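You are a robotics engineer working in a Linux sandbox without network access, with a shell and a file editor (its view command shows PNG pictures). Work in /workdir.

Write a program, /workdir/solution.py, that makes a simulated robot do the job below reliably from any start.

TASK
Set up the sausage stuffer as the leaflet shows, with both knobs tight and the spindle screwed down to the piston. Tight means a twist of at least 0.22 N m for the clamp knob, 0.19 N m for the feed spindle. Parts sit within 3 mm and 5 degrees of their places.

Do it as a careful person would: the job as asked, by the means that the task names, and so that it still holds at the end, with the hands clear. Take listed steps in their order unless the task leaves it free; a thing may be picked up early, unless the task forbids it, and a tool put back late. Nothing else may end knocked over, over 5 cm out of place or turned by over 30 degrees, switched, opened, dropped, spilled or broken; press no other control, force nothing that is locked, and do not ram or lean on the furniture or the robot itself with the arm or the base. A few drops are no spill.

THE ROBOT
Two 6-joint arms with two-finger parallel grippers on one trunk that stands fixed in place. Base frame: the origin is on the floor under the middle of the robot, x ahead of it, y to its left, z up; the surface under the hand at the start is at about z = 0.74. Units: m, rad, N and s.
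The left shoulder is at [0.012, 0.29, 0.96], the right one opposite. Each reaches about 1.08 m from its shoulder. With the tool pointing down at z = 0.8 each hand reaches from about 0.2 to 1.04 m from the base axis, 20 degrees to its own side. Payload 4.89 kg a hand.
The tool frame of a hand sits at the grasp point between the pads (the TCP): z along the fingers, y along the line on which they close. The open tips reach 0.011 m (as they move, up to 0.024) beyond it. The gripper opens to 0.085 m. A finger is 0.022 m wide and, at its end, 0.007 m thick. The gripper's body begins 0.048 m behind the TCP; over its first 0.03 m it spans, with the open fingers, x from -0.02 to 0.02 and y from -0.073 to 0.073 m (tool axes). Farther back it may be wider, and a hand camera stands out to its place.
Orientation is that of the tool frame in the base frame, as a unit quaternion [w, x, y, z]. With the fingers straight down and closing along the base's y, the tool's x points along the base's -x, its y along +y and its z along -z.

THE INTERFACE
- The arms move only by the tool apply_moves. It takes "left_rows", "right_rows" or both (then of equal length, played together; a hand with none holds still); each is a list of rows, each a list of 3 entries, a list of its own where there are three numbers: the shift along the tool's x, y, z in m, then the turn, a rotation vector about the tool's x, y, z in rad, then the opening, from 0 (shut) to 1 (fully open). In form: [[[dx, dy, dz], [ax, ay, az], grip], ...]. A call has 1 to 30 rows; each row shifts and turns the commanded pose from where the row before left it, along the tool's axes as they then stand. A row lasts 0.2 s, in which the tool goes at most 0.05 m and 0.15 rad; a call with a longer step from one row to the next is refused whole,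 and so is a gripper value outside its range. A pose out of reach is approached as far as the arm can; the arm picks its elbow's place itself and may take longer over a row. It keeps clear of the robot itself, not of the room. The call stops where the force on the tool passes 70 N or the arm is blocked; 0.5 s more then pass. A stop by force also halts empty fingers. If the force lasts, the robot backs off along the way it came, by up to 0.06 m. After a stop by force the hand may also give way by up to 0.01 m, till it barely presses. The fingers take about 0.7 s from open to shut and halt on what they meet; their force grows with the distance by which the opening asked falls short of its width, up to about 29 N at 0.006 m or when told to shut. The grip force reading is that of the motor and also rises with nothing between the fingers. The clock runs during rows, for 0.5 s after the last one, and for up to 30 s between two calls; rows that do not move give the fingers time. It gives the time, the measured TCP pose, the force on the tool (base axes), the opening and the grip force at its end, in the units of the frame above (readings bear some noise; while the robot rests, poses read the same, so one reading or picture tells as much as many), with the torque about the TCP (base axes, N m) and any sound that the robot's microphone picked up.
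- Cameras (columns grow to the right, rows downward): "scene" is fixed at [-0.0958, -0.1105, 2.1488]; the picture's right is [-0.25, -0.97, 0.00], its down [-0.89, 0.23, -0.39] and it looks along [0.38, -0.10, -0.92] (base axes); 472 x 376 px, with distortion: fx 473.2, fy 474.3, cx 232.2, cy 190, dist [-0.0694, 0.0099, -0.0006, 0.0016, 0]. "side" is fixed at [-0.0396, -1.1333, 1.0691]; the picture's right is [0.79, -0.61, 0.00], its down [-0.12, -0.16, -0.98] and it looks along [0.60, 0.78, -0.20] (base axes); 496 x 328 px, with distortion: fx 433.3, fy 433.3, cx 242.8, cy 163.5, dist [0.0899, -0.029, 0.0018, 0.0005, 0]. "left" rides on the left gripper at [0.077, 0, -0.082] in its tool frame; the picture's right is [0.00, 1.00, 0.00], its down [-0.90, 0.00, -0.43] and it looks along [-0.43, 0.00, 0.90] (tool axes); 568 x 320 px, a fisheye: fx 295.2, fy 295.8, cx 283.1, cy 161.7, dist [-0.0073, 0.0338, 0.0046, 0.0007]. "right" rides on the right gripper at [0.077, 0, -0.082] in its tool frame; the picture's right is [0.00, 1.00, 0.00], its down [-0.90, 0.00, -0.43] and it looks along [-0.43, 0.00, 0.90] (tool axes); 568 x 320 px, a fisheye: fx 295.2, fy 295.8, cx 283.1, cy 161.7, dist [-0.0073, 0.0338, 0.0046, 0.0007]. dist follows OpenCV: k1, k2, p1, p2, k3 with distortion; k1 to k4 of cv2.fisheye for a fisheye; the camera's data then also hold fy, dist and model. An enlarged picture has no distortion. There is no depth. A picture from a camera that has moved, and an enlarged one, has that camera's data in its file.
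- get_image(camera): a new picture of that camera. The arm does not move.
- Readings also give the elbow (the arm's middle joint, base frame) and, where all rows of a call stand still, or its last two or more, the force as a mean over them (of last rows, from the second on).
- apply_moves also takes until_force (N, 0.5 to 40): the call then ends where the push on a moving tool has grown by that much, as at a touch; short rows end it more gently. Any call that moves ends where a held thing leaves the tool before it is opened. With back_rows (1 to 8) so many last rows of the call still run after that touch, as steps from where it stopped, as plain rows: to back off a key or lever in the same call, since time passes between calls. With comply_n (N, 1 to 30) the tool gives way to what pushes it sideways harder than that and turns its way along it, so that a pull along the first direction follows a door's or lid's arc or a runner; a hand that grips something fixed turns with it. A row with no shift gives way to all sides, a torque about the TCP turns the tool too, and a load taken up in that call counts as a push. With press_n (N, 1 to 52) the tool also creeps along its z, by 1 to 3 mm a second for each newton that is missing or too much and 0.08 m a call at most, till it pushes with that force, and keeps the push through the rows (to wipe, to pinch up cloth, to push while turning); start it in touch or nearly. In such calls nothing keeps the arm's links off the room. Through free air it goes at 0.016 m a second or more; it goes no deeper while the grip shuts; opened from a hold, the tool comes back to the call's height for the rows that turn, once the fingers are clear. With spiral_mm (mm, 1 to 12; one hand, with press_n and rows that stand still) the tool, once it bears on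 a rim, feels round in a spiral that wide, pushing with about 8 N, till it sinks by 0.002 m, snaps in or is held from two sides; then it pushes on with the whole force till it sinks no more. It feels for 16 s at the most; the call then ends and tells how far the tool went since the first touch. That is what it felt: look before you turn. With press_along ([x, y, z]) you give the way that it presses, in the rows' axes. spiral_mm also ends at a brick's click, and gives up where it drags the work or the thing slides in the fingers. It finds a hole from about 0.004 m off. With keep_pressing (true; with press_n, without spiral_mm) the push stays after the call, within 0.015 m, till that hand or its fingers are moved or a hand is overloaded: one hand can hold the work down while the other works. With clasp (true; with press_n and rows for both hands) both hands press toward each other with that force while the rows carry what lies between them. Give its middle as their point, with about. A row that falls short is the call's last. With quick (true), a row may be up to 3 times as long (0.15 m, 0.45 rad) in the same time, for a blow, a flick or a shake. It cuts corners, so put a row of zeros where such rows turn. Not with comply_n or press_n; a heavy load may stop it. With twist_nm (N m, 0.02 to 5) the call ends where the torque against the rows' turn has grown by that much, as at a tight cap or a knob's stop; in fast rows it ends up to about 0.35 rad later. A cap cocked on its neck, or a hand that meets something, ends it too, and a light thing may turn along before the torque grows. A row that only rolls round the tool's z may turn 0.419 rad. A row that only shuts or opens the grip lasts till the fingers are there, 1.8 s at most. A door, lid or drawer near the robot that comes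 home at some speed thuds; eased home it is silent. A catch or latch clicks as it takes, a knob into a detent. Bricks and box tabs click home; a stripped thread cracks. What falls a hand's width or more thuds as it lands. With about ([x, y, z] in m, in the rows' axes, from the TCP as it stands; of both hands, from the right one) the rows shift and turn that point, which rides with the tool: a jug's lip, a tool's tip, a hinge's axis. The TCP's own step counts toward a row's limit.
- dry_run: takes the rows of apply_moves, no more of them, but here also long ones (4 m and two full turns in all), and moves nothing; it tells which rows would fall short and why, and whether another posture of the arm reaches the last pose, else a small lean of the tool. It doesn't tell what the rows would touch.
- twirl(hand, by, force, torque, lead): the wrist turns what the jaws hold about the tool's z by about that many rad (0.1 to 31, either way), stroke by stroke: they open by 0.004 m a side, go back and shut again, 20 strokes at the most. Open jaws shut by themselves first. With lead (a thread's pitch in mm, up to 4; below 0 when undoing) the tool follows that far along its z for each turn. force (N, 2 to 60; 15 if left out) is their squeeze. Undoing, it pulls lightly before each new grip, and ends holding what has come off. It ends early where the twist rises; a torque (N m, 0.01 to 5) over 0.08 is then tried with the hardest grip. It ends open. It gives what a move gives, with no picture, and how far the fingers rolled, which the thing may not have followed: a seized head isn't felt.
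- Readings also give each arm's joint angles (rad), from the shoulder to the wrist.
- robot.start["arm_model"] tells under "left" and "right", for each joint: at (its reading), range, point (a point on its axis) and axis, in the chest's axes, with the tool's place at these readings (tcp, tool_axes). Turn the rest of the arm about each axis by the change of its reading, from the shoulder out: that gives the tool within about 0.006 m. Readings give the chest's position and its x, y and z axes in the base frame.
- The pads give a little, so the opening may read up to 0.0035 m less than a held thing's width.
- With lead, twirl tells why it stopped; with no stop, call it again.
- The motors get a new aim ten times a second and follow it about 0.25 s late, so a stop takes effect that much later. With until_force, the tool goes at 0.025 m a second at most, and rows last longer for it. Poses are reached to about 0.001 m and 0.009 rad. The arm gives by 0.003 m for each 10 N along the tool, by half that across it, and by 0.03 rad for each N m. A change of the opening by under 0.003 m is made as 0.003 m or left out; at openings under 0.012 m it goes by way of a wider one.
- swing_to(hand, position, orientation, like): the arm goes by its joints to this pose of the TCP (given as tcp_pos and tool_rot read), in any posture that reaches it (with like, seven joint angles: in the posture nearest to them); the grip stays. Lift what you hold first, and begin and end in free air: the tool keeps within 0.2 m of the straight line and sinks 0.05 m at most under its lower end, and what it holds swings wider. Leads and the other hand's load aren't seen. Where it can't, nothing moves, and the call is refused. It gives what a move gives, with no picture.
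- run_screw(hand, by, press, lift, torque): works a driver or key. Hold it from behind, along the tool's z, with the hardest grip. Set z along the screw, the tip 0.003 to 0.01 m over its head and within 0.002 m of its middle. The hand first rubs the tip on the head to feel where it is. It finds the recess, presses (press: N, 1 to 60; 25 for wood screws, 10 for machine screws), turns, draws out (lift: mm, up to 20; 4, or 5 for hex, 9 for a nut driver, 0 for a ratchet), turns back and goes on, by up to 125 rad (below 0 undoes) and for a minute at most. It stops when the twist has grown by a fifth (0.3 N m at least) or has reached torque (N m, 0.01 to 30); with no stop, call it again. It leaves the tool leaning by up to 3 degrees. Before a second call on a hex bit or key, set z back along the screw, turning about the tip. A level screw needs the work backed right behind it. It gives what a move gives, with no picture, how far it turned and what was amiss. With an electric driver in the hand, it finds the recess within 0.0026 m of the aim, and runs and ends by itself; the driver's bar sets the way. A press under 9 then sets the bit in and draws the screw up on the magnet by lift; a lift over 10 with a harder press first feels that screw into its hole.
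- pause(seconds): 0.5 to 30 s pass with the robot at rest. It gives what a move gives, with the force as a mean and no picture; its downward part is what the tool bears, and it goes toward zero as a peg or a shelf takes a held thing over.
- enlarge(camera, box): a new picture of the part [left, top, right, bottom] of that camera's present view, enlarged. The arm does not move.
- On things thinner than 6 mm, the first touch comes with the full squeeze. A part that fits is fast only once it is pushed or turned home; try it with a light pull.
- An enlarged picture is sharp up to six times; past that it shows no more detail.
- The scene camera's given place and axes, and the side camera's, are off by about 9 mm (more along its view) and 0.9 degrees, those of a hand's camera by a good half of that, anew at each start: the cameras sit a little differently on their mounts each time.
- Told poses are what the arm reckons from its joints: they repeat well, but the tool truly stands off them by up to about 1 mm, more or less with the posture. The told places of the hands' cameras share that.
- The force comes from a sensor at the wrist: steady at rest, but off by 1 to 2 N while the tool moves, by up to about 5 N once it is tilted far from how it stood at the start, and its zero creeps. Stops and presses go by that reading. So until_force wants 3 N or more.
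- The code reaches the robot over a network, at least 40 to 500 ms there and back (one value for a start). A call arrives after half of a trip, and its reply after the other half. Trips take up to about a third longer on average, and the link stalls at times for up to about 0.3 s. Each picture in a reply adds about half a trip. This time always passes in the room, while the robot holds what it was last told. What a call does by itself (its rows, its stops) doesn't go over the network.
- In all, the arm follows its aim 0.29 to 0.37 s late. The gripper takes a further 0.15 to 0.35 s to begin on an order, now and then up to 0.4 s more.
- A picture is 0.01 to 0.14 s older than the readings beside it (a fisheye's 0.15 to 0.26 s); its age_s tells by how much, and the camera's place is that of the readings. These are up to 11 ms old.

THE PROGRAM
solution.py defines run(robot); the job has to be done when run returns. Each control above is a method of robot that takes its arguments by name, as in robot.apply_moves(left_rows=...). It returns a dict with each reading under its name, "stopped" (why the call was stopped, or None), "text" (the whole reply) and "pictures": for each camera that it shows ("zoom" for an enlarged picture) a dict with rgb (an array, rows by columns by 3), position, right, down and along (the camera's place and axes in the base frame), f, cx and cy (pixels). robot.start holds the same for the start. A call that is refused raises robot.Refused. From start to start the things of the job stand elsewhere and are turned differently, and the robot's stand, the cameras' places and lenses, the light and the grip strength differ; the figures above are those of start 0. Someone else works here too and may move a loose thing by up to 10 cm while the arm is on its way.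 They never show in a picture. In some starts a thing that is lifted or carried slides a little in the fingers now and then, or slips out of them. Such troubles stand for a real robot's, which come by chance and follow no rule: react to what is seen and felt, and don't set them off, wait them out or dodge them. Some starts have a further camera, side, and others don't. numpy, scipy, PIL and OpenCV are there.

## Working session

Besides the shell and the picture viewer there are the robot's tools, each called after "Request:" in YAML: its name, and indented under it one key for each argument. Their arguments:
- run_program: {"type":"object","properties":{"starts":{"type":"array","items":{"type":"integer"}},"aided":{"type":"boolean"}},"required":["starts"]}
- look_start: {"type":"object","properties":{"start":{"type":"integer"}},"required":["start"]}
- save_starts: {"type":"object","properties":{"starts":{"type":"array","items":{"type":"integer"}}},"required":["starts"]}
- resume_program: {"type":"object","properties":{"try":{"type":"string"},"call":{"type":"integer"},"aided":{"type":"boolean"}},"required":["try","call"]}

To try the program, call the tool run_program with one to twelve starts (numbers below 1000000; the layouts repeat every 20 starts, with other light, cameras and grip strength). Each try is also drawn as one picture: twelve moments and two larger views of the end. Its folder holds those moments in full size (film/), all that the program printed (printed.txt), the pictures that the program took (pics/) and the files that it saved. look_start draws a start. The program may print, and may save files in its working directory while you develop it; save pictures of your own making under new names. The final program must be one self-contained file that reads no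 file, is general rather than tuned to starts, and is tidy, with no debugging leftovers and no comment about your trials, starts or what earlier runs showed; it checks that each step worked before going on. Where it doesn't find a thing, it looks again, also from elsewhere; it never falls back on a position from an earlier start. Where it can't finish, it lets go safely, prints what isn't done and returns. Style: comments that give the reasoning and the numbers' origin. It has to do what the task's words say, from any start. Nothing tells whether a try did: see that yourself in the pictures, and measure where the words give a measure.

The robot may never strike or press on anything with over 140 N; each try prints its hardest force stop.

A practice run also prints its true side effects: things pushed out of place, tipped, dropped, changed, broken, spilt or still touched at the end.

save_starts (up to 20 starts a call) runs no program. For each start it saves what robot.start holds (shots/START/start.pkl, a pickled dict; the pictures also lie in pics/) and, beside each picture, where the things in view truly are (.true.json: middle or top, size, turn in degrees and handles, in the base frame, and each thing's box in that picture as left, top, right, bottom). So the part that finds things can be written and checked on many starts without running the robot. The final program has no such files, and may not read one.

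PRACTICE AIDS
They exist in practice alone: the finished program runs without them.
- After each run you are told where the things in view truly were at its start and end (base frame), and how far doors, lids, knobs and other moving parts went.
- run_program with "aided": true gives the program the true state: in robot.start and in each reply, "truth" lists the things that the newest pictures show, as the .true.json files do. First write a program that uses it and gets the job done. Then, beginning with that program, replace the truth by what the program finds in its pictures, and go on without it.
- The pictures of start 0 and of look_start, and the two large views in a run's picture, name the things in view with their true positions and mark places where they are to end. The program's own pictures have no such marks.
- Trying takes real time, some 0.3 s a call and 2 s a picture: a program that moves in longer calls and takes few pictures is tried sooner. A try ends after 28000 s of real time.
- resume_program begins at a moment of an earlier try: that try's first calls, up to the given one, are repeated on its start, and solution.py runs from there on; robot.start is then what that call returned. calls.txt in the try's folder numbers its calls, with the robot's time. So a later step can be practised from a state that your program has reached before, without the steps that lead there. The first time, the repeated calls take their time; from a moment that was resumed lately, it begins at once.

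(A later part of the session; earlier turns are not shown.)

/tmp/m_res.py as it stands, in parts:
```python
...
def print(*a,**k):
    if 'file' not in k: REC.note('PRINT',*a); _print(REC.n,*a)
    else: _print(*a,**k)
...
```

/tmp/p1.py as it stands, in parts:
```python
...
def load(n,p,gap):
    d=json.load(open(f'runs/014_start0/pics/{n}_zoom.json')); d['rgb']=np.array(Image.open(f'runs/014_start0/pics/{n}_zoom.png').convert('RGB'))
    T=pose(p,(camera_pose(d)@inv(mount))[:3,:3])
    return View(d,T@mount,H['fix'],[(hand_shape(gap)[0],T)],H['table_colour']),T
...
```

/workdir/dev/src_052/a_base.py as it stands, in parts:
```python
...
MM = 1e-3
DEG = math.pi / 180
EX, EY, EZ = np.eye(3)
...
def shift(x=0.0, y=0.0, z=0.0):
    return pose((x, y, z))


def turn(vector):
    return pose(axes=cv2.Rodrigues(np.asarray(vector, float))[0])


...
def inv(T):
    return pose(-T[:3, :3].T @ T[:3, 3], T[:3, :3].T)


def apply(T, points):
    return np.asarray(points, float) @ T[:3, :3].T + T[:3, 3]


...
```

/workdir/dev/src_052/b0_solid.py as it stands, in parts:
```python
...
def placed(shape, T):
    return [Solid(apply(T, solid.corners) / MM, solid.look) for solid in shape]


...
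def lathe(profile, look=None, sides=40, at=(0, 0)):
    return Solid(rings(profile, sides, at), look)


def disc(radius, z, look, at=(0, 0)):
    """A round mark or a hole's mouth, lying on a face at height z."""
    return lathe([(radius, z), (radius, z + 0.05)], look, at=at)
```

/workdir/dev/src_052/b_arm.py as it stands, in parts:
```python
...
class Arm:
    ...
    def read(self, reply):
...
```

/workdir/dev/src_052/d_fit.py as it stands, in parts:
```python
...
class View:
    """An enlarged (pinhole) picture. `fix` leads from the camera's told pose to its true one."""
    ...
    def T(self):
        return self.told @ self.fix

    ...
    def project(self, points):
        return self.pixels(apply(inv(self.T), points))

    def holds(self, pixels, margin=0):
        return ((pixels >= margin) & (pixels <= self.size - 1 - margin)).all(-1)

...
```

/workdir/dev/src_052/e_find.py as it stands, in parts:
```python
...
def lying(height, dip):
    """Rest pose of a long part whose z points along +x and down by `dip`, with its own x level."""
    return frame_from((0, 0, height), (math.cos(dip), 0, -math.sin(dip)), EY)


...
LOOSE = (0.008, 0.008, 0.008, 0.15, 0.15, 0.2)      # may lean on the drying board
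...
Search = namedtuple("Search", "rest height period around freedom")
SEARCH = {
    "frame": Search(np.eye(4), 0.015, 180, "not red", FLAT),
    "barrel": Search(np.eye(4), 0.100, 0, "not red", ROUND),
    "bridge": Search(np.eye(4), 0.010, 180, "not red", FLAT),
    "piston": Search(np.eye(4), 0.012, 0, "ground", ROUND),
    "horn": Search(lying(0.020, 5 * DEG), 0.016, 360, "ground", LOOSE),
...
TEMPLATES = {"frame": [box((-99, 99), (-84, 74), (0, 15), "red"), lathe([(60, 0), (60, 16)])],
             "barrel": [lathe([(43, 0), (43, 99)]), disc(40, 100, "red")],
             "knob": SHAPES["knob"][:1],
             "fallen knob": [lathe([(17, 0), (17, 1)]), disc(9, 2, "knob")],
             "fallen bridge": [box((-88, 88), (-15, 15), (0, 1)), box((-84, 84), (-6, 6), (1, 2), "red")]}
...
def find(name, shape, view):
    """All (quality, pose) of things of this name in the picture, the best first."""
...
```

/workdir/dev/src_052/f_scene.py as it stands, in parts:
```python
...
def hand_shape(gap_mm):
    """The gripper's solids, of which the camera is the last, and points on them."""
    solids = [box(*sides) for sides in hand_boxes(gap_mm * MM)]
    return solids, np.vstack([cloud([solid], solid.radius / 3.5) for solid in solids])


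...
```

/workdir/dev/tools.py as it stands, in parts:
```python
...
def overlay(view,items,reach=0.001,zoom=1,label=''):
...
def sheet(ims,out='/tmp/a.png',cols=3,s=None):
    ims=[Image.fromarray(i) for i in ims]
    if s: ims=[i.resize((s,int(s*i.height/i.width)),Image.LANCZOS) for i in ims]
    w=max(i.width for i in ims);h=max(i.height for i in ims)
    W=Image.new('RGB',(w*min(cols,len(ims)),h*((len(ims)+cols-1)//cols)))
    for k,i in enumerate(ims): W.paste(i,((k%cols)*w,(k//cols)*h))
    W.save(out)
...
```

View /tmp/a.png

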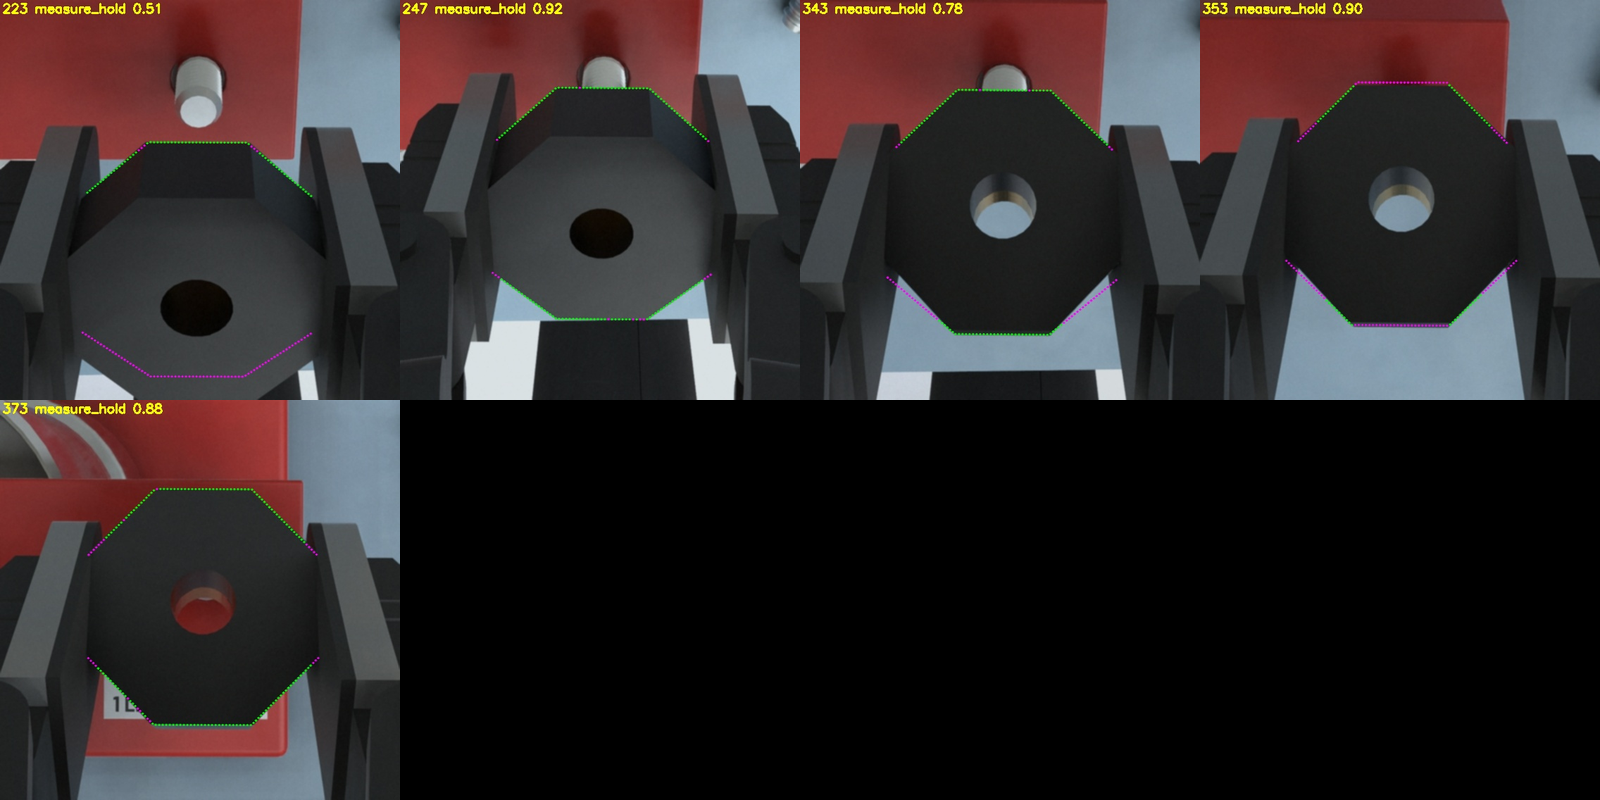

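```bash
cd /workdir && cat src/e_find.py; sed -n '/^LOOKS/,/^$/p;/def edges/,/^$/p' src/d_fit.py | head -90
```

```text
# ----------------------------------------------------------------------------
# Finding things: colour templates on a top view give candidates, and the
# outline fit confirms and refines them.
# ----------------------------------------------------------------------------

TABLE_Z = 0.74          # from the task's description


def lying(height, dip):
    """Rest pose of a long part whose z points along +x and down by `dip`, with its own x level."""
    return frame_from((0, 0, height), (math.cos(dip), 0, -math.sin(dip)), EY)


FLAT = (0.01, 0.01, 0.003, 0.003, 0.003, 0.2)       # stands flat on the table
ROUND = (0.01, 0.01, 0.003, 0.003, 0.003, 1e-4)     # the same, with no turn to be seen
LOOSE = (0.008, 0.008, 0.008, 0.15, 0.15, 0.2)      # may lean on the drying board

# How a thing rests; the height of its outline (m); the turn after which its template repeats (degrees); the colour
# of its surroundings; and its freedom in the fit.
Search = namedtuple("Search", "rest height period around freedom")
SEARCH = {
    "frame": Search(np.eye(4), 0.015, 180, "not red", FLAT),
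    "barrel": Search(np.eye(4), 0.100, 0, "not red", ROUND),
    "bridge": Search(np.eye(4), 0.010, 180, "not red", FLAT),
    "piston": Search(np.eye(4), 0.012, 0, "ground", ROUND),
    "horn": Search(lying(0.020, 5 * DEG), 0.016, 360, "ground", LOOSE),
    "spindle": Search(lying(0.007, -6 * DEG), 0.014, 360, "ground", LOOSE),
    "knob": Search(np.eye(4), 0.014, 0, "ground", FLAT),
    "fallen knob": Search(np.eye(4), 0.016, 0, "not knob", LOOSE),
    "fallen bridge": Search(np.eye(4), 0.018, 180, "not red", LOOSE),
    "board": Search(np.eye(4), 0.006, 180, "not blue", FLAT),
}

# Plainer shapes for some templates. Of the frame only the plate's border counts, since what stands on it shows
# elsewhere from every viewpoint; of the barrel only the meat, which also colours the inner wall; of a knob only its
# head. A knob that may lie any way up is just a spot of black and brass, and such a bridge a red stripe.
TEMPLATES = {"frame": [box((-99, 99), (-84, 74), (0, 15), "red"), lathe([(60, 0), (60, 16)])],
             "barrel": [lathe([(43, 0), (43, 99)]), disc(40, 100, "red")],
             "knob": SHAPES["knob"][:1],
             "fallen knob": [lathe([(17, 0), (17, 1)]), disc(9, 2, "knob")],
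             "fallen bridge": [box((-88, 88), (-15, 15), (0, 1)), box((-84, 84), (-6, 6), (1, 2), "red")]}


def colour_maps(rgb):
    """How well each pixel (0 to 1) agrees with each look."""
    r, g, b = np.moveaxis(rgb, -1, 0)
    warm = warmth(r, g, b)
    red = ramp(np.log((r + 0.05) / (g + 0.05)), 0.25, 0.5)
    brass = ramp(np.log((g + 0.05) / (b + 0.05)), 0.4, 0.7)
    blue = ramp(-warm, 0.15, 0.3)
    ground = 1 - ramp(warm, 0.06, 0.12)
    neutral = (1 - ground) * (1 - red) * (1 - brass)
    black = neutral * (1 - ramp(g, 0.8, 1.2))
    knob = np.maximum(black, brass * (1 - ramp(r - g, 0.6, 0.9)))
    return {"red": red, "not red": 1 - red, "blue": blue, "not blue": 1 - blue, "brass": brass,
            "ground": ground, "table": ground * (1 - blue), "steel": neutral, "bright": 1 - red,
            "white": neutral * ramp(g, 0.7, 1.0), "black": black, "knob": knob, "not knob": 1 - knob}


class TopView:
    """The colour maps of some pictures on a level plane, `cell` m to the pixel; rows run along y, columns along x."""

    def __init__(self, views, z, cell):
        spots = np.vstack([view.footprint(z) for view in views])
        self.corner, self.cell = spots.min(0), cell
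        x, y = np.meshgrid(*(np.arange(low, high, cell) for low, high in zip(spots.min(0), spots.max(0))))
        sums, count = {}, np.zeros(x.shape, np.float32)
        for view in views:
            pixels = view.project(np.column_stack([x.ravel(), y.ravel(), np.full(x.size, z)])).reshape(*x.shape, 2)
            known = cv2.remap(view.open_pixels(), *np.moveaxis(pixels.astype(np.float32), -1, 0), cv2.INTER_NEAREST)
            count += known
            for look, values in colour_maps(view.colours(pixels)).items():
                sums[look] = sums.get(look, 0) + values * known
        # What no picture shows counts neither for nor against a match.
        self.maps = {look: np.where(count > 0, total / np.maximum(count, 1), np.float32(0.45))
                     for look, total in sums.items()}

    def template(self, shape, T, around):
        """Masks by look for a shape seen from above; with `around`, also one for a band 6 to 14 mm outside it."""
        radius = max(np.linalg.norm(apply(T, solid.corners)[:, :2], axis=1).max() for solid in shape)
        size, fine = 2 * int(radius / self.cell) + 19, self.cell / 3
        labels = np.zeros((3 * size, 3 * size), np.uint8)
        looks = [None] + sorted({solid.look for solid in shape if solid.look in self.maps})
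        for solid in sorted(shape, key=lambda s: apply(T, s.corners)[:, 2].max()):
            flat = np.int32(np.round(apply(T, solid.corners)[:, :2] / fine) + 3 * size // 2)
            label = 1 + (looks.index(solid.look) if solid.look in looks else 0)
            cv2.fillConvexPoly(labels, cv2.convexHull(flat), label)
        masks = [(look, labels == 1 + k) for k, look in enumerate(looks) if look]
        if around:
            away = cv2.distanceTransform(np.uint8(labels == 0), cv2.DIST_L2, 3) * fine
            masks.append((around, (away > 0.006) & (away < 0.014)))
        # Cells on a mask's border count little, since the shape's tilt and the viewpoint shift it.
        masks = [(look, cv2.resize(np.float32(mask), (size, size), interpolation=cv2.INTER_AREA) ** 4)
                 for look, mask in masks]
        return [(look, mask / mask.sum()) for look, mask in masks]

    def matches(self, shape, rest, yaws, around, count):
        """The best few (score, x and y, yaw), at least 3 cm apart. The mask that agrees least gives the score."""
        scores = [np.min([cv2.filter2D(self.maps[look], -1, mask, borderType=cv2.BORDER_CONSTANT)
                          for look, mask in self.template(shape, turn(EZ * yaw) @ rest, around)], axis=0)
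                  for yaw in yaws]
        best, which, found = np.max(scores, axis=0), np.argmax(scores, axis=0), []
        for _ in range(count):
            row, column = np.unravel_index(best.argmax(), best.shape)
            spot = self.corner + self.cell * np.array([column, row])
            found.append((best[row, column], spot, yaws[which[row, column]]))
            cv2.circle(best, (int(column), int(row)), int(0.03 / self.cell), 0, -1)
        return found


def tumbled(kind, T, height, turns):
    """A part laid on the table in each of these turns, with the point at `height` on its axis over the same spot."""
    corners = np.vstack([solid.corners for solid in SHAPES[kind]])
    rests = [pose(apply(T, height * EZ)) @ turned @ shift(z=-height) for turned in turns]
    return [moved(rest, (TABLE_Z - apply(rest, corners)[:, 2].min()) * EZ) for rest in rests]


def variants(name, T):
    """Poses that look alike in a template, and so all have to be tried in the fit."""
    if name in ("frame", "board"):
        return [T, T @ turn(EZ * math.pi)]
    if name == "knob":
        return [T @ turn(EZ * a * DEG) for a in (0, 15, 30)]
    if name == "fallen knob":
        # Upright, on its collar's rim and its head's edge, on a flat, or upside down.
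        rests = (0, (0, 15, 30)), (49, range(0, 360, 30)), (90, range(0, 360, 30)), (180, (0, 15, 30))
        turns = [turn(EZ * yaw * DEG) @ turn(EY * tilt * DEG) @ turn(EZ * 22.5 * DEG)
                 for tilt, yaws in rests for yaw in yaws]
        return [T] + tumbled("knob", T, KNOB_HEAD * MM, turns)
    if name == "fallen bridge":
        # On any long face. Where one end lies on the red plate, the template does not tell where it ends.
        turns = [turn(EZ * yaw_of(T)) @ turn(EX * roll * DEG) for roll in (0, 90, 180, 270)]
        places = [T @ shift(x=x * MM) for x in (0, 25, -25, 50, -50)]
        return [T] + [rest for place in places for rest in tumbled("bridge", place, 0.007, turns)]
    if name == "horn":
        return [T @ turn(EZ * a * DEG) for a in (0, -20, 20, 45)]
    if name == "spindle":
        return [T @ turn(EZ * a * DEG) for a in (-12, 12)]
    return [T]


def best_fit(shape, guesses, views, freedom, reach):
    """The fit that explains most: the length of outline that lies on edges, less the length that does not.

    The first guess is the likeliest, so another has to do better by 3 %.
    """
    def support(T, share):
        return (2 * share - 1) * sum(len(view.outline(shape, T)[0]) for view in views) if share > 0.5 else share - 0.5

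    results = [fit(shape, T, views, freedom, reach) for T in guesses]
    return max(results, key=lambda result: support(*result) * (1.03 if result is results[0] else 1))


def find(name, shape, view):
    """All (quality, pose) of things of this name in the picture, the best first."""
    rest, height, period, around, freedom = SEARCH[name]
    top = TopView([view], TABLE_Z + height, 0.004 if name in ("frame", "board") else 0.002)
    yaws = np.arange(0, max(period, 1), 10) * DEG
    found = []
    for score, spot, yaw in top.matches(TEMPLATES.get(name, shape), rest, yaws, around, 4 if "knob" in name else 2):
        if score > 0.5:
            T, share = best_fit(shape, variants(name, upright((*spot, TABLE_Z), yaw) @ rest), [view], freedom, 0.007)
            found.append((score * share, T))
    return sorted((item for item in found if item[0] > 0.3), key=lambda item: -item[0])


def find_leaflet(views):
    """The leaflet's pose, by its lower edge: 0.42 m of white with table before it and beside it."""
    edge = [box((3, 11), (-205, 205), (0, 1), "steel"), box((-26, -6), (-210, 210), (0, 1), "ground"),
            *(box((-10, 4), (side * 222, side * 240), (0, 1), "table") for side in (-1, 1))]
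    yaws = np.arange(-45, 46, 2.5) * DEG        # it faces the robot
    _, spot, yaw = TopView(views, TABLE_Z, 0.004).matches(edge, np.eye(4), yaws, None, 1)[0]
    return upright((*spot, TABLE_Z), yaw)
    def edges(self, shape, T, reach):
        """Looks up to `reach` m to both sides of the outline for each piece's kind of edge.
```

```bash
cd /workdir && cat src/d_fit.py | sed -n '1,178p' | grep -v '^$' | cut -c1-130; sed -n '/^def hand_boxes/,/^$/p;/^def fingertips/,/^$/p' src/b1_models.py; ls runs/052_start154/pics | sed -n '18,32p' | tr '\n' ' '
```

```text
# Colours are taken relative to the table's, which undoes each camera's cast. The blue-grey table then reads
# (1, 1, 1) times its shading, and log(red / blue) is 0 on it and 0.18 on anything white, black or steel.
def warmth(r, g, b):
    return np.log((r + 0.05) / (b + 0.05))
def ramp(value, low, high):
    return np.clip((value - low) / (high - low), 0, 1)
def pale(r, g, b):
    """1 on bright steel and on the table; 0 on red, on brass and in the dark."""
    return ramp(b, 0.25, 0.75) * (1 - ramp(warmth(r, g, b), 0.3, 0.7))
# For each look, the quantities that are higher inside a piece than around it, scaled to about grey levels.
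# Any one of them may show the edge: black plastic, for one, shines as bright as the table in glancing light.
CONTRAST = {
    "red": lambda r, g, b: [140 * (r - g)],
    "white": lambda r, g, b: [140 * g, 300 * (r - b)],
    "bright": lambda r, g, b: [140 * g],
    "dark": lambda r, g, b: [-140 * g],
    "black": lambda r, g, b: [-50 * (r + g + b), 25 * ramp(warmth(r, g, b), 0, 0.2)],
    "steel": lambda r, g, b: [45 * ramp(warmth(r, g, b), -0.02, 0.18)],
    "thread": lambda r, g, b: [60 * pale(r, g, b), 45 * pale(r, g, b) * ramp(warmth(r, g, b), -0.02, 0.18)],
    "brass": lambda r, g, b: [140 * (g - b)],
    "bore": lambda r, g, b: [140 * (b - g)],
    "hole": lambda r, g, b: [140 * (0.5 * g - r)],
    "blue": lambda r, g, b: [140 * (b - r)],
}
class View:
    """An enlarged (pinhole) picture. `fix` leads from the camera's told pose to its true one."""
    def __init__(self, picture, told=None, fix=np.eye(4), hiders=(), table_colour=(1.0, 1.0, 1.0)):
        self.rgb = cv2.GaussianBlur(picture["rgb"].astype(np.float32), (0, 0), 0.8) / np.float32(table_colour)
        self.f, self.centre = picture["f"], np.array([picture["cx"], picture["cy"]])
        self.size = np.array(self.rgb.shape[1::-1])
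        self.told, self.fix = camera_pose(picture) if told is None else told, fix
        self.hiders = list(hiders)
    @property
    def T(self):
        return self.told @ self.fix
    def pixels(self, rays):
        return self.f * rays[:, :2] / np.maximum(rays[:, 2:], 1e-3) + self.centre
    def project(self, points):
        return self.pixels(apply(inv(self.T), points))
    def holds(self, pixels, margin=0):
        return ((pixels >= margin) & (pixels <= self.size - 1 - margin)).all(-1)
    def footprint(self, z):
        """Where the picture's corners lie on a level plane, up to 0.55 m from under the camera."""
        corners = np.array([[u, v] for u in (0, self.size[0]) for v in (0, self.size[1])])
        rays = np.column_stack([(corners - self.centre) / self.f, np.ones(4)]) @ self.T[:3, :3].T
        return self.T[:2, 3] + np.clip(rays[:, :2] * (self.T[2, 3] - z) / np.maximum(-rays[:, 2:], 0.05), -0.55, 0.55)
    def colours(self, pixels):
        x, y = np.moveaxis(np.atleast_3d(pixels).astype(np.float32), -1, 0)
        return cv2.remap(self.rgb, x, y, cv2.INTER_LINEAR, borderMode=cv2.BORDER_REPLICATE)
    def open_pixels(self):
        """False where the hiders (the camera's own fingers) are in the way, with 15 px to spare."""
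        u, v = np.meshgrid(*(np.linspace(0, n - 1, n // 8) for n in self.size))
        rays = np.column_stack([(np.column_stack([u.ravel(), v.ravel()]) - self.centre) / self.f, np.ones(u.size)])
        free = in_sight(self.T[:3, 3], apply(self.T, rays), self.hiders)
        free = cv2.erode(free.reshape(u.shape).astype(np.uint8), np.ones((5, 5), np.uint8))
        return cv2.resize(free, tuple(self.size), interpolation=cv2.INTER_NEAREST)
    def outline(self, shape, T, spacing=5.0):
        """Visible outline points of a shape at T: in its own axes, their outward normals, their solids' numbers."""
        to_camera = inv(self.T) @ T
        points, normals, owners = [np.zeros((0, 3))], [np.zeros((0, 2))], [np.zeros(0, int)]
        for number, solid in enumerate(shape):
            rays = apply(to_camera, solid.corners)
            if solid.look is None or rays[:, 2].min() < 0.02:
                continue
            flat = self.pixels(rays)
            loop = cv2.convexHull(flat.astype(np.float32), returnPoints=False).ravel()
            sides = flat[np.roll(loop, -1)] - flat[loop]
            lengths = np.linalg.norm(sides, axis=1)
            ends = np.cumsum(lengths)
            if cv2.contourArea(flat[loop].astype(np.float32)) < 1.5 * ends[-1]:
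                continue        # under 4 px wide, as a mark seen edge on is
            count = int(np.clip(ends[-1] / spacing, 16, 400))
            along = (np.arange(count) + 0.5) * ends[-1] / count
            k = np.searchsorted(ends, along)
            back = ((ends[k] - along) / lengths[k])[:, None]
            points.append(solid.corners[loop[k]] * back + solid.corners[np.roll(loop, -1)[k]] * (1 - back))
            normals.append(unit(sides[k][:, ::-1] * (1, -1)))
            owners.append(np.full(count, number))
        points, normals, owners = np.vstack(points), np.vstack(normals), np.concatenate(owners)
        seen = self.holds(self.pixels(apply(to_camera, points)), 3)
        points, normals, owners = points[seen], normals[seen], owners[seen]
        # A point is left out behind any other solid, and before one that looks the same (red bridge, red plate).
        scene = [(shape, T), *self.hiders]
        looks = np.array([str(solid.look) for solids, _ in scene for solid in solids])
        behind = entries(self.T[:3, 3], apply(T, points), scene)
        behind[owners, np.arange(len(owners))] = np.inf
        first = behind.min(0)
        seen = np.isinf(first) | ((first > -SKIN) & (looks[behind.argmin(0)] != looks[owners]))
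        return points[seen], normals[seen], owners[seen]
    def edges(self, shape, T, reach):
        """Looks up to `reach` m to both sides of the outline for each piece's kind of edge.
        Returns the outline's points, normals and owners, the edge's offset along the normal (px) and its strength.
        """
        points, normals, owners = self.outline(shape, T)
        if len(points) == 0:
            return points, normals, owners, np.zeros(0), np.zeros(0)
        rays = apply(inv(self.T) @ T, points)
        reach = max(2.5, reach * self.f / np.median(rays[:, 2]))
        steps = np.arange(-math.ceil(reach) - 2, math.ceil(reach) + 3)
        across = self.pixels(rays)[:, None] + steps[:, None] * normals[:, None]
        tangents = normals[:, None, ::-1] * (1, -1)
        colours = sum(self.colours(across + k * tangents) for k in (-1.5, 0, 1.5)) / 3
        fall, steps = np.zeros((len(points), len(steps) - 2)), steps[1:-1]
        for number in np.unique(owners):
            profiles = np.array(CONTRAST[shape[number].look](*np.moveaxis(colours[owners == number], -1, 0)))
            fall[owners == number] = (profiles[..., :-2] - profiles[..., 2:]).max(0)
        peaks = (fall[:, 1:-1] >= fall[:, :-2]) & (fall[:, 1:-1] >= fall[:, 2:])
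        merit = np.sqrt(np.maximum(fall[:, 1:-1], 0)) * peaks * np.exp(-0.5 * (steps[1:-1] / reach) ** 2)
        rows, best = np.arange(len(points)), merit.argmax(1) + 1
        before, top, after = (fall[rows, best + k] for k in (-1, 0, 1))
        offsets = steps[best] + np.clip(0.5 * (after - before) / np.maximum(2 * top - before - after, 1e-6), -0.5, 0.5)
        return points, normals, owners, offsets, np.where(merit.max(1) > 0, top, 0.0)
def twist(values):
    return pose(values[:3]) @ turn(values[3:])
def fit(shape, T, views, freedom, reach, camera_freedom=None):
    """Moves a shape from T until its outline lies on the pictures' edges.
    `freedom` is the spread allowed along and about the shape's own axes. With `camera_freedom`, the views' common
    camera correction is fitted too. Returns the pose and the share of the outline that found its edge. That share
    is the test for every sighting: shadows cost a true fit up to a third, while chance edges give under a half.
    """
    first, first_fix = T, views[0].fix
    spread = np.r_[freedom, camera_freedom] if camera_freedom is not None else np.array(freedom, float)
    for stage in np.r_[reach * 0.72 ** np.arange(max(0, math.log(0.8 * MM / reach, 0.72))), [0.8 * MM] * 3]:
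        rows, offsets, weights, scales = [], [], [], []
        for view in views:
            points, normals, _, offset, strength = view.edges(shape, T, stage)
            to_camera = inv(view.T) @ T
            rays = apply(to_camera, points)
            slope = view.f / rays[:, 2:] * np.column_stack([normals, -(normals * rays[:, :2]).sum(1) / rays[:, 2]])
            own = slope @ to_camera[:3, :3]
            rows.append(np.hstack([own, np.cross(points, own), -slope, -np.cross(rays, slope)])[:, :len(spread)])
            offsets.append(offset)
            weights.append(np.clip((strength - 4) / 12, 0, 1))      # the grain alone makes steps of 4 grey levels
            scales.append(np.maximum(0.7, 0.35 * stage * view.f / rays[:, 2]))
        J, offset, weight, scale = np.vstack(rows), *map(np.concatenate, (offsets, weights, scales))
        if weight.sum() < 10:
            return T, 0.0
        drift = np.concatenate([np.r_[D[:3, 3], rotvec(D)] for D in (inv(first) @ T, inv(first_fix) @ views[0].fix)])
        step = np.zeros(len(spread))
        for _ in range(4):
            # Neighbouring points err together, so each counts as good to only three times the robust scale.
            w = weight / (1 + ((offset - J @ step) / scale) ** 2) / (3 * scale) ** 2
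            step = np.linalg.solve(J.T @ (J * w[:, None]) + np.diag(spread ** -2.0),
                                   J.T @ (w * offset) - drift[:len(spread)] / spread ** 2)
        T = T @ twist(step[:6])
        if camera_freedom is not None:
            fix = views[0].fix @ twist(step[6:])
            for view in views:
                view.fix = fix
    return T, float(np.mean((weight > 0.3) & (np.abs(offset - J @ step) < 2 * scale)))
def fingertips(gap):
    """How far the tips reach beyond the TCP: 24 mm when shut and 11 mm when open, on the arc of 57 mm links."""
    return -0.033 + math.sqrt(0.057 ** 2 - (gap / 2 - 0.006) ** 2)

def hand_boxes(gap):
    """The gripper as boxes in the tool's axes (mm): pad, carrier and links of each finger, then body and camera."""
    tip, half = fingertips(gap) / MM, gap / 2 / MM
    boxes = []
    for side in (-1, 1):
        boxes += [((-11, 11), (side * half, side * (half + 7)), (tip - 10, tip)),
                  ((-11, 11), (side * half, side * (half + 12)), (tip - 38, tip - 9)),
                  ((-19, 19), (side * min(half, 20), side * min(half + 42, 73)), (-78, tip - 38))]
    return boxes + [((-38, 38), (-45, 45), (-145, -72)), ((38, 104), (-22, 22), (-135, -76))]
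012_zoom.png 013_zoom.json 013_zoom.png 015_zoom.json 015_zoom.png 016_zoom.json 016_zoom.png 024_zoom.json 024_zoom.png 027_zoom.json 027_zoom.png 031_zoom.json 031_zoom.png 034_zoom.json 034_zoom.png 
```

```bash
cd /workdir && cat > dev/vl.py <<'F'
exec(open('/workdir/dev/tools.py').read())
def load_views(run):
    d=f'/workdir/runs/{run}'; pics={}
    for j in glob.glob(d+'/pics/*_zoom.json'):
        p=json.load(open(j)); pics[(tuple(np.round(p['position'],4)),round(p['cx'],1),round(p['cy'],1))]=(j,p)
    out=[]; f=open(d+'/views.pkl','rb')
    while True:
        try: e=pickle.load(f)
        except EOFError: break
        if e['key'] in pics: e['pic']=pics[e['key']]; out.append(e)
    return out
def mkview(e):
    j,p=e['pic']; p=dict(p,rgb=np.array(Image.open(j[:-4]+'png').convert('RGB')))
    return View(p,e['told'],e['fix'],[(hand_shape(round(e['gap']/MM))[0][:-1],e['T'])],e['tc'])
F
python - <<'F'
exec(open('/workdir/dev/vl.py').read())
E=[e for e in load_views('052_start154') if 110<=e['n']<=160]
print([e['n'] for e in E])
ims=[]
for e in E:
    v=mkview(e); c=v.project(np.array([[0.893,0.135,0.783]]))[0]
    if v.holds(c,-30) and len(ims)<6:
        im=overlay(v,[],label=e['n']); r=int(0.13*v.f/np.linalg.norm(v.T[:3,3]-[0.893,0.135,0.783]))
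        ims.append(np.array(Image.fromarray(im).crop((c[0]-r,c[1]-r,c[0]+r,c[1]+r)))); print(e['n'],v.T[:3,3])
sheet(ims,cols=3,s=330)
F
```

```text
[111, 114, 118, 119, 121, 122, 124, 125, 127, 128, 133, 136, 140, 141, 143, 144, 146, 147, 149, 150, 156, 157, 159, 160]
111 [0.823 0.238 1.026]
114 [0.732 0.259 1.136]
118 [0.699 0.343 1.277]
121 [0.458 0.342 1.277]
125 [ 0.694 -0.201  1.275]
128 [ 0.453 -0.203  1.277]
```

View /tmp/a.png

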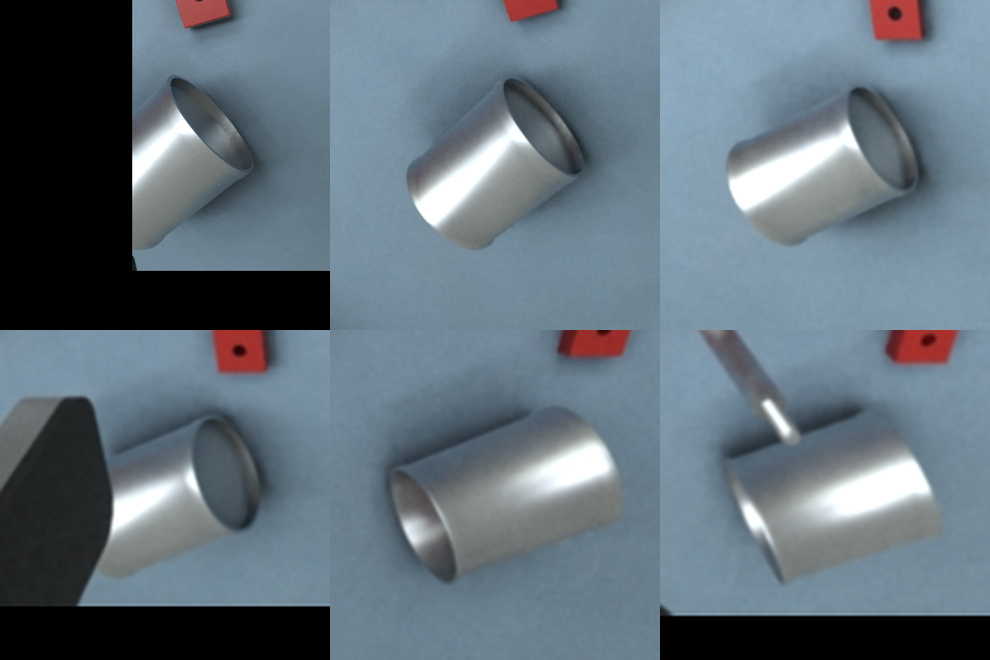

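```bash
cd /workdir && cat > /tmp/t1.py <<'F'
exec(open('/workdir/dev/vl.py').read())
SEARCH["toppled barrel"]=Search(shift(x=-0.05)@lying(0.0425,0),0.0425,0,"ground",LOOSE)
TEMPLATES["toppled barrel"]=placed([lathe([(62,0),(62,1)]),disc(35,2,"steel")],inv(SEARCH["toppled barrel"].rest))
_v=variants
def variants(name,T):
    if name=="toppled barrel":
        return [T@shift(z=0.05)@turn(EY*a*DEG)@shift(z=-0.05) for a in range(0,180,15)]
    return _v(name,T)
E=[e for e in load_views('052_start154') if 110<=e['n']<=128]
ims=[]
for look,r in (("steel",42.5),("white",42.5),("bright",42.5)):
  shape=[lathe([(r,0),(r,100)],look)]
  print(look)
  for e in E:
    v=mkview(e); f=find("toppled barrel",shape,v)
    print('  ',e['n'],[(round(q,2),np.round(apply(T,0.05*EZ),3).tolist(),round(math.atan2(T[1,2],T[0,2])/DEG%180)) for q,T in f])
    if f and e['n'] in(114,125):
        c=v.project(np.array([[0.893,0.135,0.783]]))[0]; im=overlay(v,[(shape,f[0][1])]); k=int(0.09*v.f/np.linalg.norm(v.T[:3,3]-[0.893,0.135,0.783]))
        ims.append(np.array(Image.fromarray(im).crop((c[0]-k,c[1]-k,c[0]+k,c[1]+k))))
sheet(ims,cols=6,s=220)
F
python /tmp/t1.py | grep -v "\[\]$"
```

```text
steel
   125 [(np.float32(0.53), [0.891, 0.134, 0.784], 114), (np.float32(0.31), [0.904, 0.148, 0.773], 110)]
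white
   114 [(np.float32(0.31), [0.91, 0.106, 0.775], 113)]
   121 [(np.float32(0.37), [0.892, 0.147, 0.776], 111)]
   125 [(np.float32(0.73), [0.895, 0.139, 0.779], 115)]
bright
   125 [(np.float32(0.42), [0.893, 0.134, 0.787], 116)]
```

View /tmp/a.png

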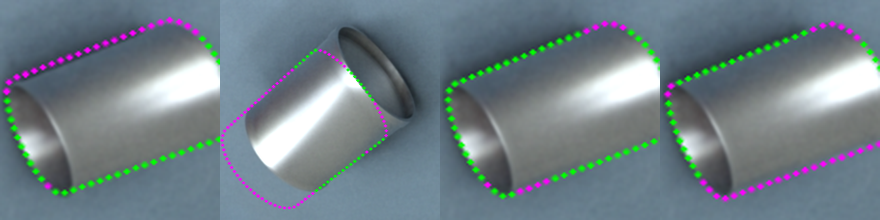

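```bash
cd /workdir && ls && wc -l src/*.py && cat b.sh && diff -r src dev/src_052 && echo same
```

```text
__pycache__
b.sh
dev
l.sh
mont.py
pics
runs
shots
solution.py
src
start0
   108 src/a_base.py
    69 src/b0_solid.py
    94 src/b1_models.py
   204 src/b_arm.py
    26 src/c_cam.py
   178 src/d_fit.py
   175 src/e_find.py
   246 src/f_scene.py
   190 src/g_job.py
   342 src/h_pick.py
   153 src/i_place.py
   104 src/j_screw.py
    86 src/k_run.py
  1975 total
#!/bin/bash
# build: b.sh [dev main]
cd /workdir
if [ -z "$1" ]; then cat src/*.py > solution.py; else cat src/*.py dev/rec.py "$@" > solution.py; fi
python3 -m py_compile solution.py && wc -l solution.py
same
```

```bash
cd /workdir && cat src/a_base.py src/b0_solid.py src/b1_models.py
```

```text
"""Sets up the sausage stuffer in the leaflet's order: frame, horn and barrel, piston, bridge, knobs, spindle.

The fits leave about 1 mm of play, far less than the cameras' told places are good to. So each hand camera is first
calibrated on the frame, and everything is then measured by fitting the parts' outlines in its enlarged pictures: a
part on the table, the same part in the fingers, and the frame just before the part goes in. The last millimetres
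go by feel, and the screws are tightened by the wrist's torque reading. A step that fails its check is tried again
from fresh pictures.

Lengths are in m and angles in rad, except in the shapes and grasps, which are in mm and degrees.
"""

import functools
import itertools
import math
from collections import namedtuple

import cv2
import numpy as np
from scipy.spatial import ConvexHull
from scipy.spatial.transform import Rotation

MM = 1e-3
DEG = math.pi / 180
EX, EY, EZ = np.eye(3)


class Failed(Exception):
    """A try at a step went wrong; the text says how."""


# ----------------------------------------------------------------------------
# Poses (4x4 matrices)
# ----------------------------------------------------------------------------

def unit(v):
    v = np.asarray(v, float)
    return v / np.maximum(np.linalg.norm(v, axis=-1, keepdims=True), 1e-12)


def pose(position=(0, 0, 0), axes=None):
    T = np.eye(4)
    T[:3, 3] = position
    if axes is not None:
        T[:3, :3] = axes
    return T


def shift(x=0.0, y=0.0, z=0.0):
    return pose((x, y, z))


def turn(vector):
    return pose(axes=cv2.Rodrigues(np.asarray(vector, float))[0])


def rotvec(T):
    return Rotation.from_matrix(T[:3, :3]).as_rotvec()


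def inv(T):
    return pose(-T[:3, :3].T @ T[:3, 3], T[:3, :3].T)


def apply(T, points):
    return np.asarray(points, float) @ T[:3, :3].T + T[:3, 3]


def moved(T, vector):
    """T shifted along the base's axes."""
    return pose(vector) @ T


def upright(position, yaw=0.0):
    return pose(position) @ turn(EZ * yaw)


def yaw_of(T):
    return math.atan2(T[1, 0], T[0, 0])


def frame_from(position, z, x):
    """The pose with this z axis whose x axis is as near to x as can be."""
    z = unit(z)
    y = unit(np.cross(z, x))
    return pose(position, np.column_stack([np.cross(y, z), y, z]))


def tool_down(position, yaw):
    """Fingers straight down; yaw is the bearing of the side that carries the camera."""
    return frame_from(position, -EZ, (math.cos(yaw), math.sin(yaw), 0))


def angle_between(a, b):
    return math.acos(np.clip(unit(a) @ unit(b), -1, 1))


def swing(a, b):
    """Rotation vector of the shortest turn from direction a to direction b."""
    return unit(np.cross(a, b)) * angle_between(a, b)


def wrap(angle, period=2 * math.pi):
    return (angle + period / 2) % period - period / 2


def gap_between(A, B):
    """Distance and angle between two poses."""
    return np.linalg.norm(A[:3, 3] - B[:3, 3]), np.linalg.norm(rotvec(inv(A) @ B))


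# ----------------------------------------------------------------------------
# Shapes. Everything is a list of convex solids; the same solids give the
# outlines to fit, tell what hides what, and keep the hands clear of things.
# ----------------------------------------------------------------------------

SKIN = 0.7 * MM         # a point that lies no deeper in a solid than this still counts as seen


class Solid:
    """A convex piece. `look` names the contrast at its outline (see CONTRAST); None means it is not fitted."""

    def __init__(self, corners_mm, look=None):
        self.corners = np.array(corners_mm, float) * MM
        self.look = look
        self.planes = np.unique(ConvexHull(self.corners).equations.round(7), axis=0)
        self.middle = self.corners.mean(0)
        self.radius = np.linalg.norm(self.corners - self.middle, axis=1).max()

    def distance(self, points):
        """A lower bound of each point's distance from the solid; negative inside."""
        return (points @ self.planes[:, :3].T + self.planes[:, 3]).max(1)

    def entry(self, eye, points):
        """Where the rays from the eye to the points enter the solid (1 is at the point); inf if they miss it."""
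        height = self.planes[:, :3] @ eye + self.planes[:, 3]
        rate = (points - eye) @ self.planes[:, :3].T
        crossing = -height / np.where(np.abs(rate) < 1e-12, 1e-12, rate)
        near = np.where(rate < 0, crossing, -np.inf).max(1)
        far = np.where(rate >= 0, crossing, np.inf).min(1)
        return np.where((near < far) & (far > 0), near, np.inf)


def entries(eye, points, scene):
    """How far behind each point (m) its ray enters the solids of the (shape, pose) pairs: a row for each solid."""
    rows = []
    for shape, T in scene:
        there = apply(inv(T), np.vstack([eye, points]))
        rows += [solid.entry(there[0], there[1:]) for solid in shape]
    return (np.reshape(rows, (len(rows), len(points))) - 1) * np.linalg.norm(points - eye, axis=1)


def in_sight(eye, points, hiders):
    return (entries(eye, points, hiders) > -SKIN).all(0)


def placed(shape, T):
    return [Solid(apply(T, solid.corners) / MM, solid.look) for solid in shape]


def box(x, y, z, look=None):
    return Solid(list(itertools.product(x, y, z)), look)


def rings(profile, sides=40, at=(0, 0)):
    """Corners of a body of revolution about z, from (radius, z) pairs."""
    a = np.arange(sides) * 2 * math.pi / sides
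    return np.vstack([np.column_stack([at[0] + r * np.cos(a), at[1] + r * np.sin(a), np.full(sides, z)])
                      for r, z in profile])


def lathe(profile, look=None, sides=40, at=(0, 0)):
    return Solid(rings(profile, sides, at), look)


def disc(radius, z, look, at=(0, 0)):
    """A round mark or a hole's mouth, lying on a face at height z."""
    return lathe([(radius, z), (radius, z + 0.05)], look, at=at)


# The parts' measures (mm) come from enlarged pictures taken from several sides.

# Frame: origin on the table under the seat's axis, x along the posts, the outlet toward -y.
PLATE_TOP, SEAT_TOP, SHOULDER, STUD_TOP, POST_X = 15, 51, 162, 188, 70
SLOT_Y, SLOT_TOP = -72.1, 50    # middle of the outlet's slot, which is 37.6 x 5.1 mm


def frame_shape():
    bevel = [(0, 1, 1), (1, 0, 1), (1, 1, 0), (0.3, 1, 0.3), (1, 0.3, 0.3), (0.3, 0.3, 1), (0.42, 0.42, 0.42)]
    plate = [(sx * (99.6 - 3.4 * u), -4.95 + sy * (79.6 - 3.4 * v), 9.2 + sz * (5.8 - 3.4 * w))
             for sx, sy, sz in itertools.product((-1, 1), repeat=3) for u, v, w in bevel]
    shape = [Solid(plate, "red"),
             box((32, 92), (-70.1, -50.1), (PLATE_TOP, PLATE_TOP + 0.1), "bright"),     # label
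             lathe([(46.5, PLATE_TOP), (46.5, SEAT_TOP - 0.3)]),
             disc(46.85, SEAT_TOP + 0.2, "bright"),
             lathe([(39, SEAT_TOP + 0.4), (39, 57), (36, 59.8)]),                        # spigot inside the barrel
             disc(10.9, 59.9, "dark"),
             box((-24, 24), (-79, -44), (PLATE_TOP, SLOT_TOP))]                          # outlet
    for at in ((POST_X, 0), (-POST_X, 0)):
        shape += [disc(12, 20.8, "bright", at),
                  lathe([(7.8, 21), (7.8, SHOULDER - 0.6)], sides=16, at=at),
                  disc(8, SHOULDER - 0.3, "white", at),
                  lathe([(3.9, SHOULDER), (3.9, STUD_TOP - 1.5), (2.9, STUD_TOP - 0.5)], "steel", 16, at)]
    return shape


def horn_shape():
    """Origin in the middle of the flange's back, z toward the tip."""
    flange = [(sx * a, sy * b, z) for sx in (-1, 1) for sy in (-1, 1)
              for a, b in ((18, 15), (15, 18)) for z in (0, 3.6)]
    return [Solid(flange, "white"), lathe([(11.7, 3.6), (8.5, 53)], "white"), lathe([(8.5, 53), (8.05, 112)], "white")]


def spindle_shape(screw, handle_look="steel"):
    """Origin at the screw's tip, z toward the hub, x along the handle."""
    bar = rings([(3.4, 0)], 16)[:, :2]
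    return [lathe([(13.5, 84.3), (14.5, 85.3), (14.5, 106), (12.8, 107.8)], "black"), screw,
            *(Solid([(side * x, y, 97.2 + z) for x in (13.5, 50) for y, z in bar], handle_look) for side in (-1, 1))]


# From the side the thread mirrors the table and only its core shows. From above its crests make the outline.
# In the hand the polished handle is so near the camera that its uncertain edges would outweigh the screw's tip.
SPINDLE_FROM_SIDE = spindle_shape(lathe([(4.6, 0.6), (4.6, 84.3)], "steel", 24))
SPINDLE_FROM_ABOVE = spindle_shape(lathe([(6.8, 3), (6.8, 84.3)], "thread", 24))
SPINDLE_IN_HAND = spindle_shape(SPINDLE_FROM_ABOVE[1], None)

# The other parts have their origins in the middle of their undersides.
SHAPES = {
    "frame": frame_shape(),
    "horn": horn_shape(),
    "spindle": SPINDLE_FROM_SIDE,
    "barrel": [lathe([(42.5, 0), (42.5, 99.5)]), disc(43, 99.9, "white"), disc(40.85, 100, "red")],
    # Of the piston only the land above its blue sealing ring has a plain outline.
    "piston": [lathe([(39, 9.9), (39, 15), (38, 16)], "white"), lathe([(37, 0), (39, 2), (39, 9.4)]),
               lathe([(13, 16), (13, 31), (12, 32)])],
    "bridge": [box((-88, 88), (-17, 17), (0.3, 13.7), "red"), disc(14.1, 14.3, "brass"), disc(7.45, 14.5, "bore"),
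               disc(7.5, 0.15, "hole"),
               *(disc(4.75, z, "hole", (x, 0)) for x in (POST_X, -POST_X) for z in (0.15, 13.8))],
    "knob": [lathe([(17.05, 7.7), (17.05, 20)], "black", 8), lathe([(9, 0), (9, 7.7)], "brass", 24),
             disc(4.2, -0.1, "bore")],
    "board": [box((-109.3, 109.3), (-44.5, 44.5), (0, 8), "blue"), box((-89, -81), (-20, 20), (8, 20)),
              box((4, 20), (-25, 25), (8, 16)), lathe([(16, 8), (16, 37.4)], sides=16, at=(75, 0)),
              disc(7.5, 37.6, "dark", (75, 0))],
    # What has to be clear, in the frame's axes: its plate, the horn in its slot and whatever that would overhang
    # (all but the flat of the board), the fingers on the horn, and their links.
    "work space": [box((-100, 100), (-85, 75), (0, 100)), box((-14, 14), (-186, -85), (13, 100)),
                   box((-32, 32), (-135, -95), (20, 100)), box((-62, 62), (-140, -85), (60, 100))],
    "leaflet": [Solid([(x, y, z) for y in (-210, 210) for x, z in ((0, 0), (124, 265), (126, 265), (193, 0))])],
}

OVER_PLATE = box((-103, 103), (-88, 78), (-10, 60))
KNOB_HEAD = 13.85      # height of the middle of the knob's head, which is 31.4 across its flats

# What a thing hides, where that differs from its shape: one can look into the barrel, and parts lie on the board.
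BARREL_WALL = rings([(r, z) for r in (41, 43) for z in (0, 100)], 16).reshape(4, 16, 3)
HIDING = {"barrel": [Solid(BARREL_WALL[:, [k - 1, k]].reshape(8, 3)) for k in range(16)], "board": []}


def fingertips(gap):
    """How far the tips reach beyond the TCP: 24 mm when shut and 11 mm when open, on the arc of 57 mm links."""
    return -0.033 + math.sqrt(0.057 ** 2 - (gap / 2 - 0.006) ** 2)


def hand_boxes(gap):
    """The gripper as boxes in the tool's axes (mm): pad, carrier and links of each finger, then body and camera."""
    tip, half = fingertips(gap) / MM, gap / 2 / MM
    boxes = []
    for side in (-1, 1):
        boxes += [((-11, 11), (side * half, side * (half + 7)), (tip - 10, tip)),
                  ((-11, 11), (side * half, side * (half + 12)), (tip - 38, tip - 9)),
                  ((-19, 19), (side * min(half, 20), side * min(half + 42, 73)), (-78, tip - 38))]
    return boxes + [((-38, 38), (-45, 45), (-145, -72)), ((38, 104), (-22, 22), (-135, -76))]
```

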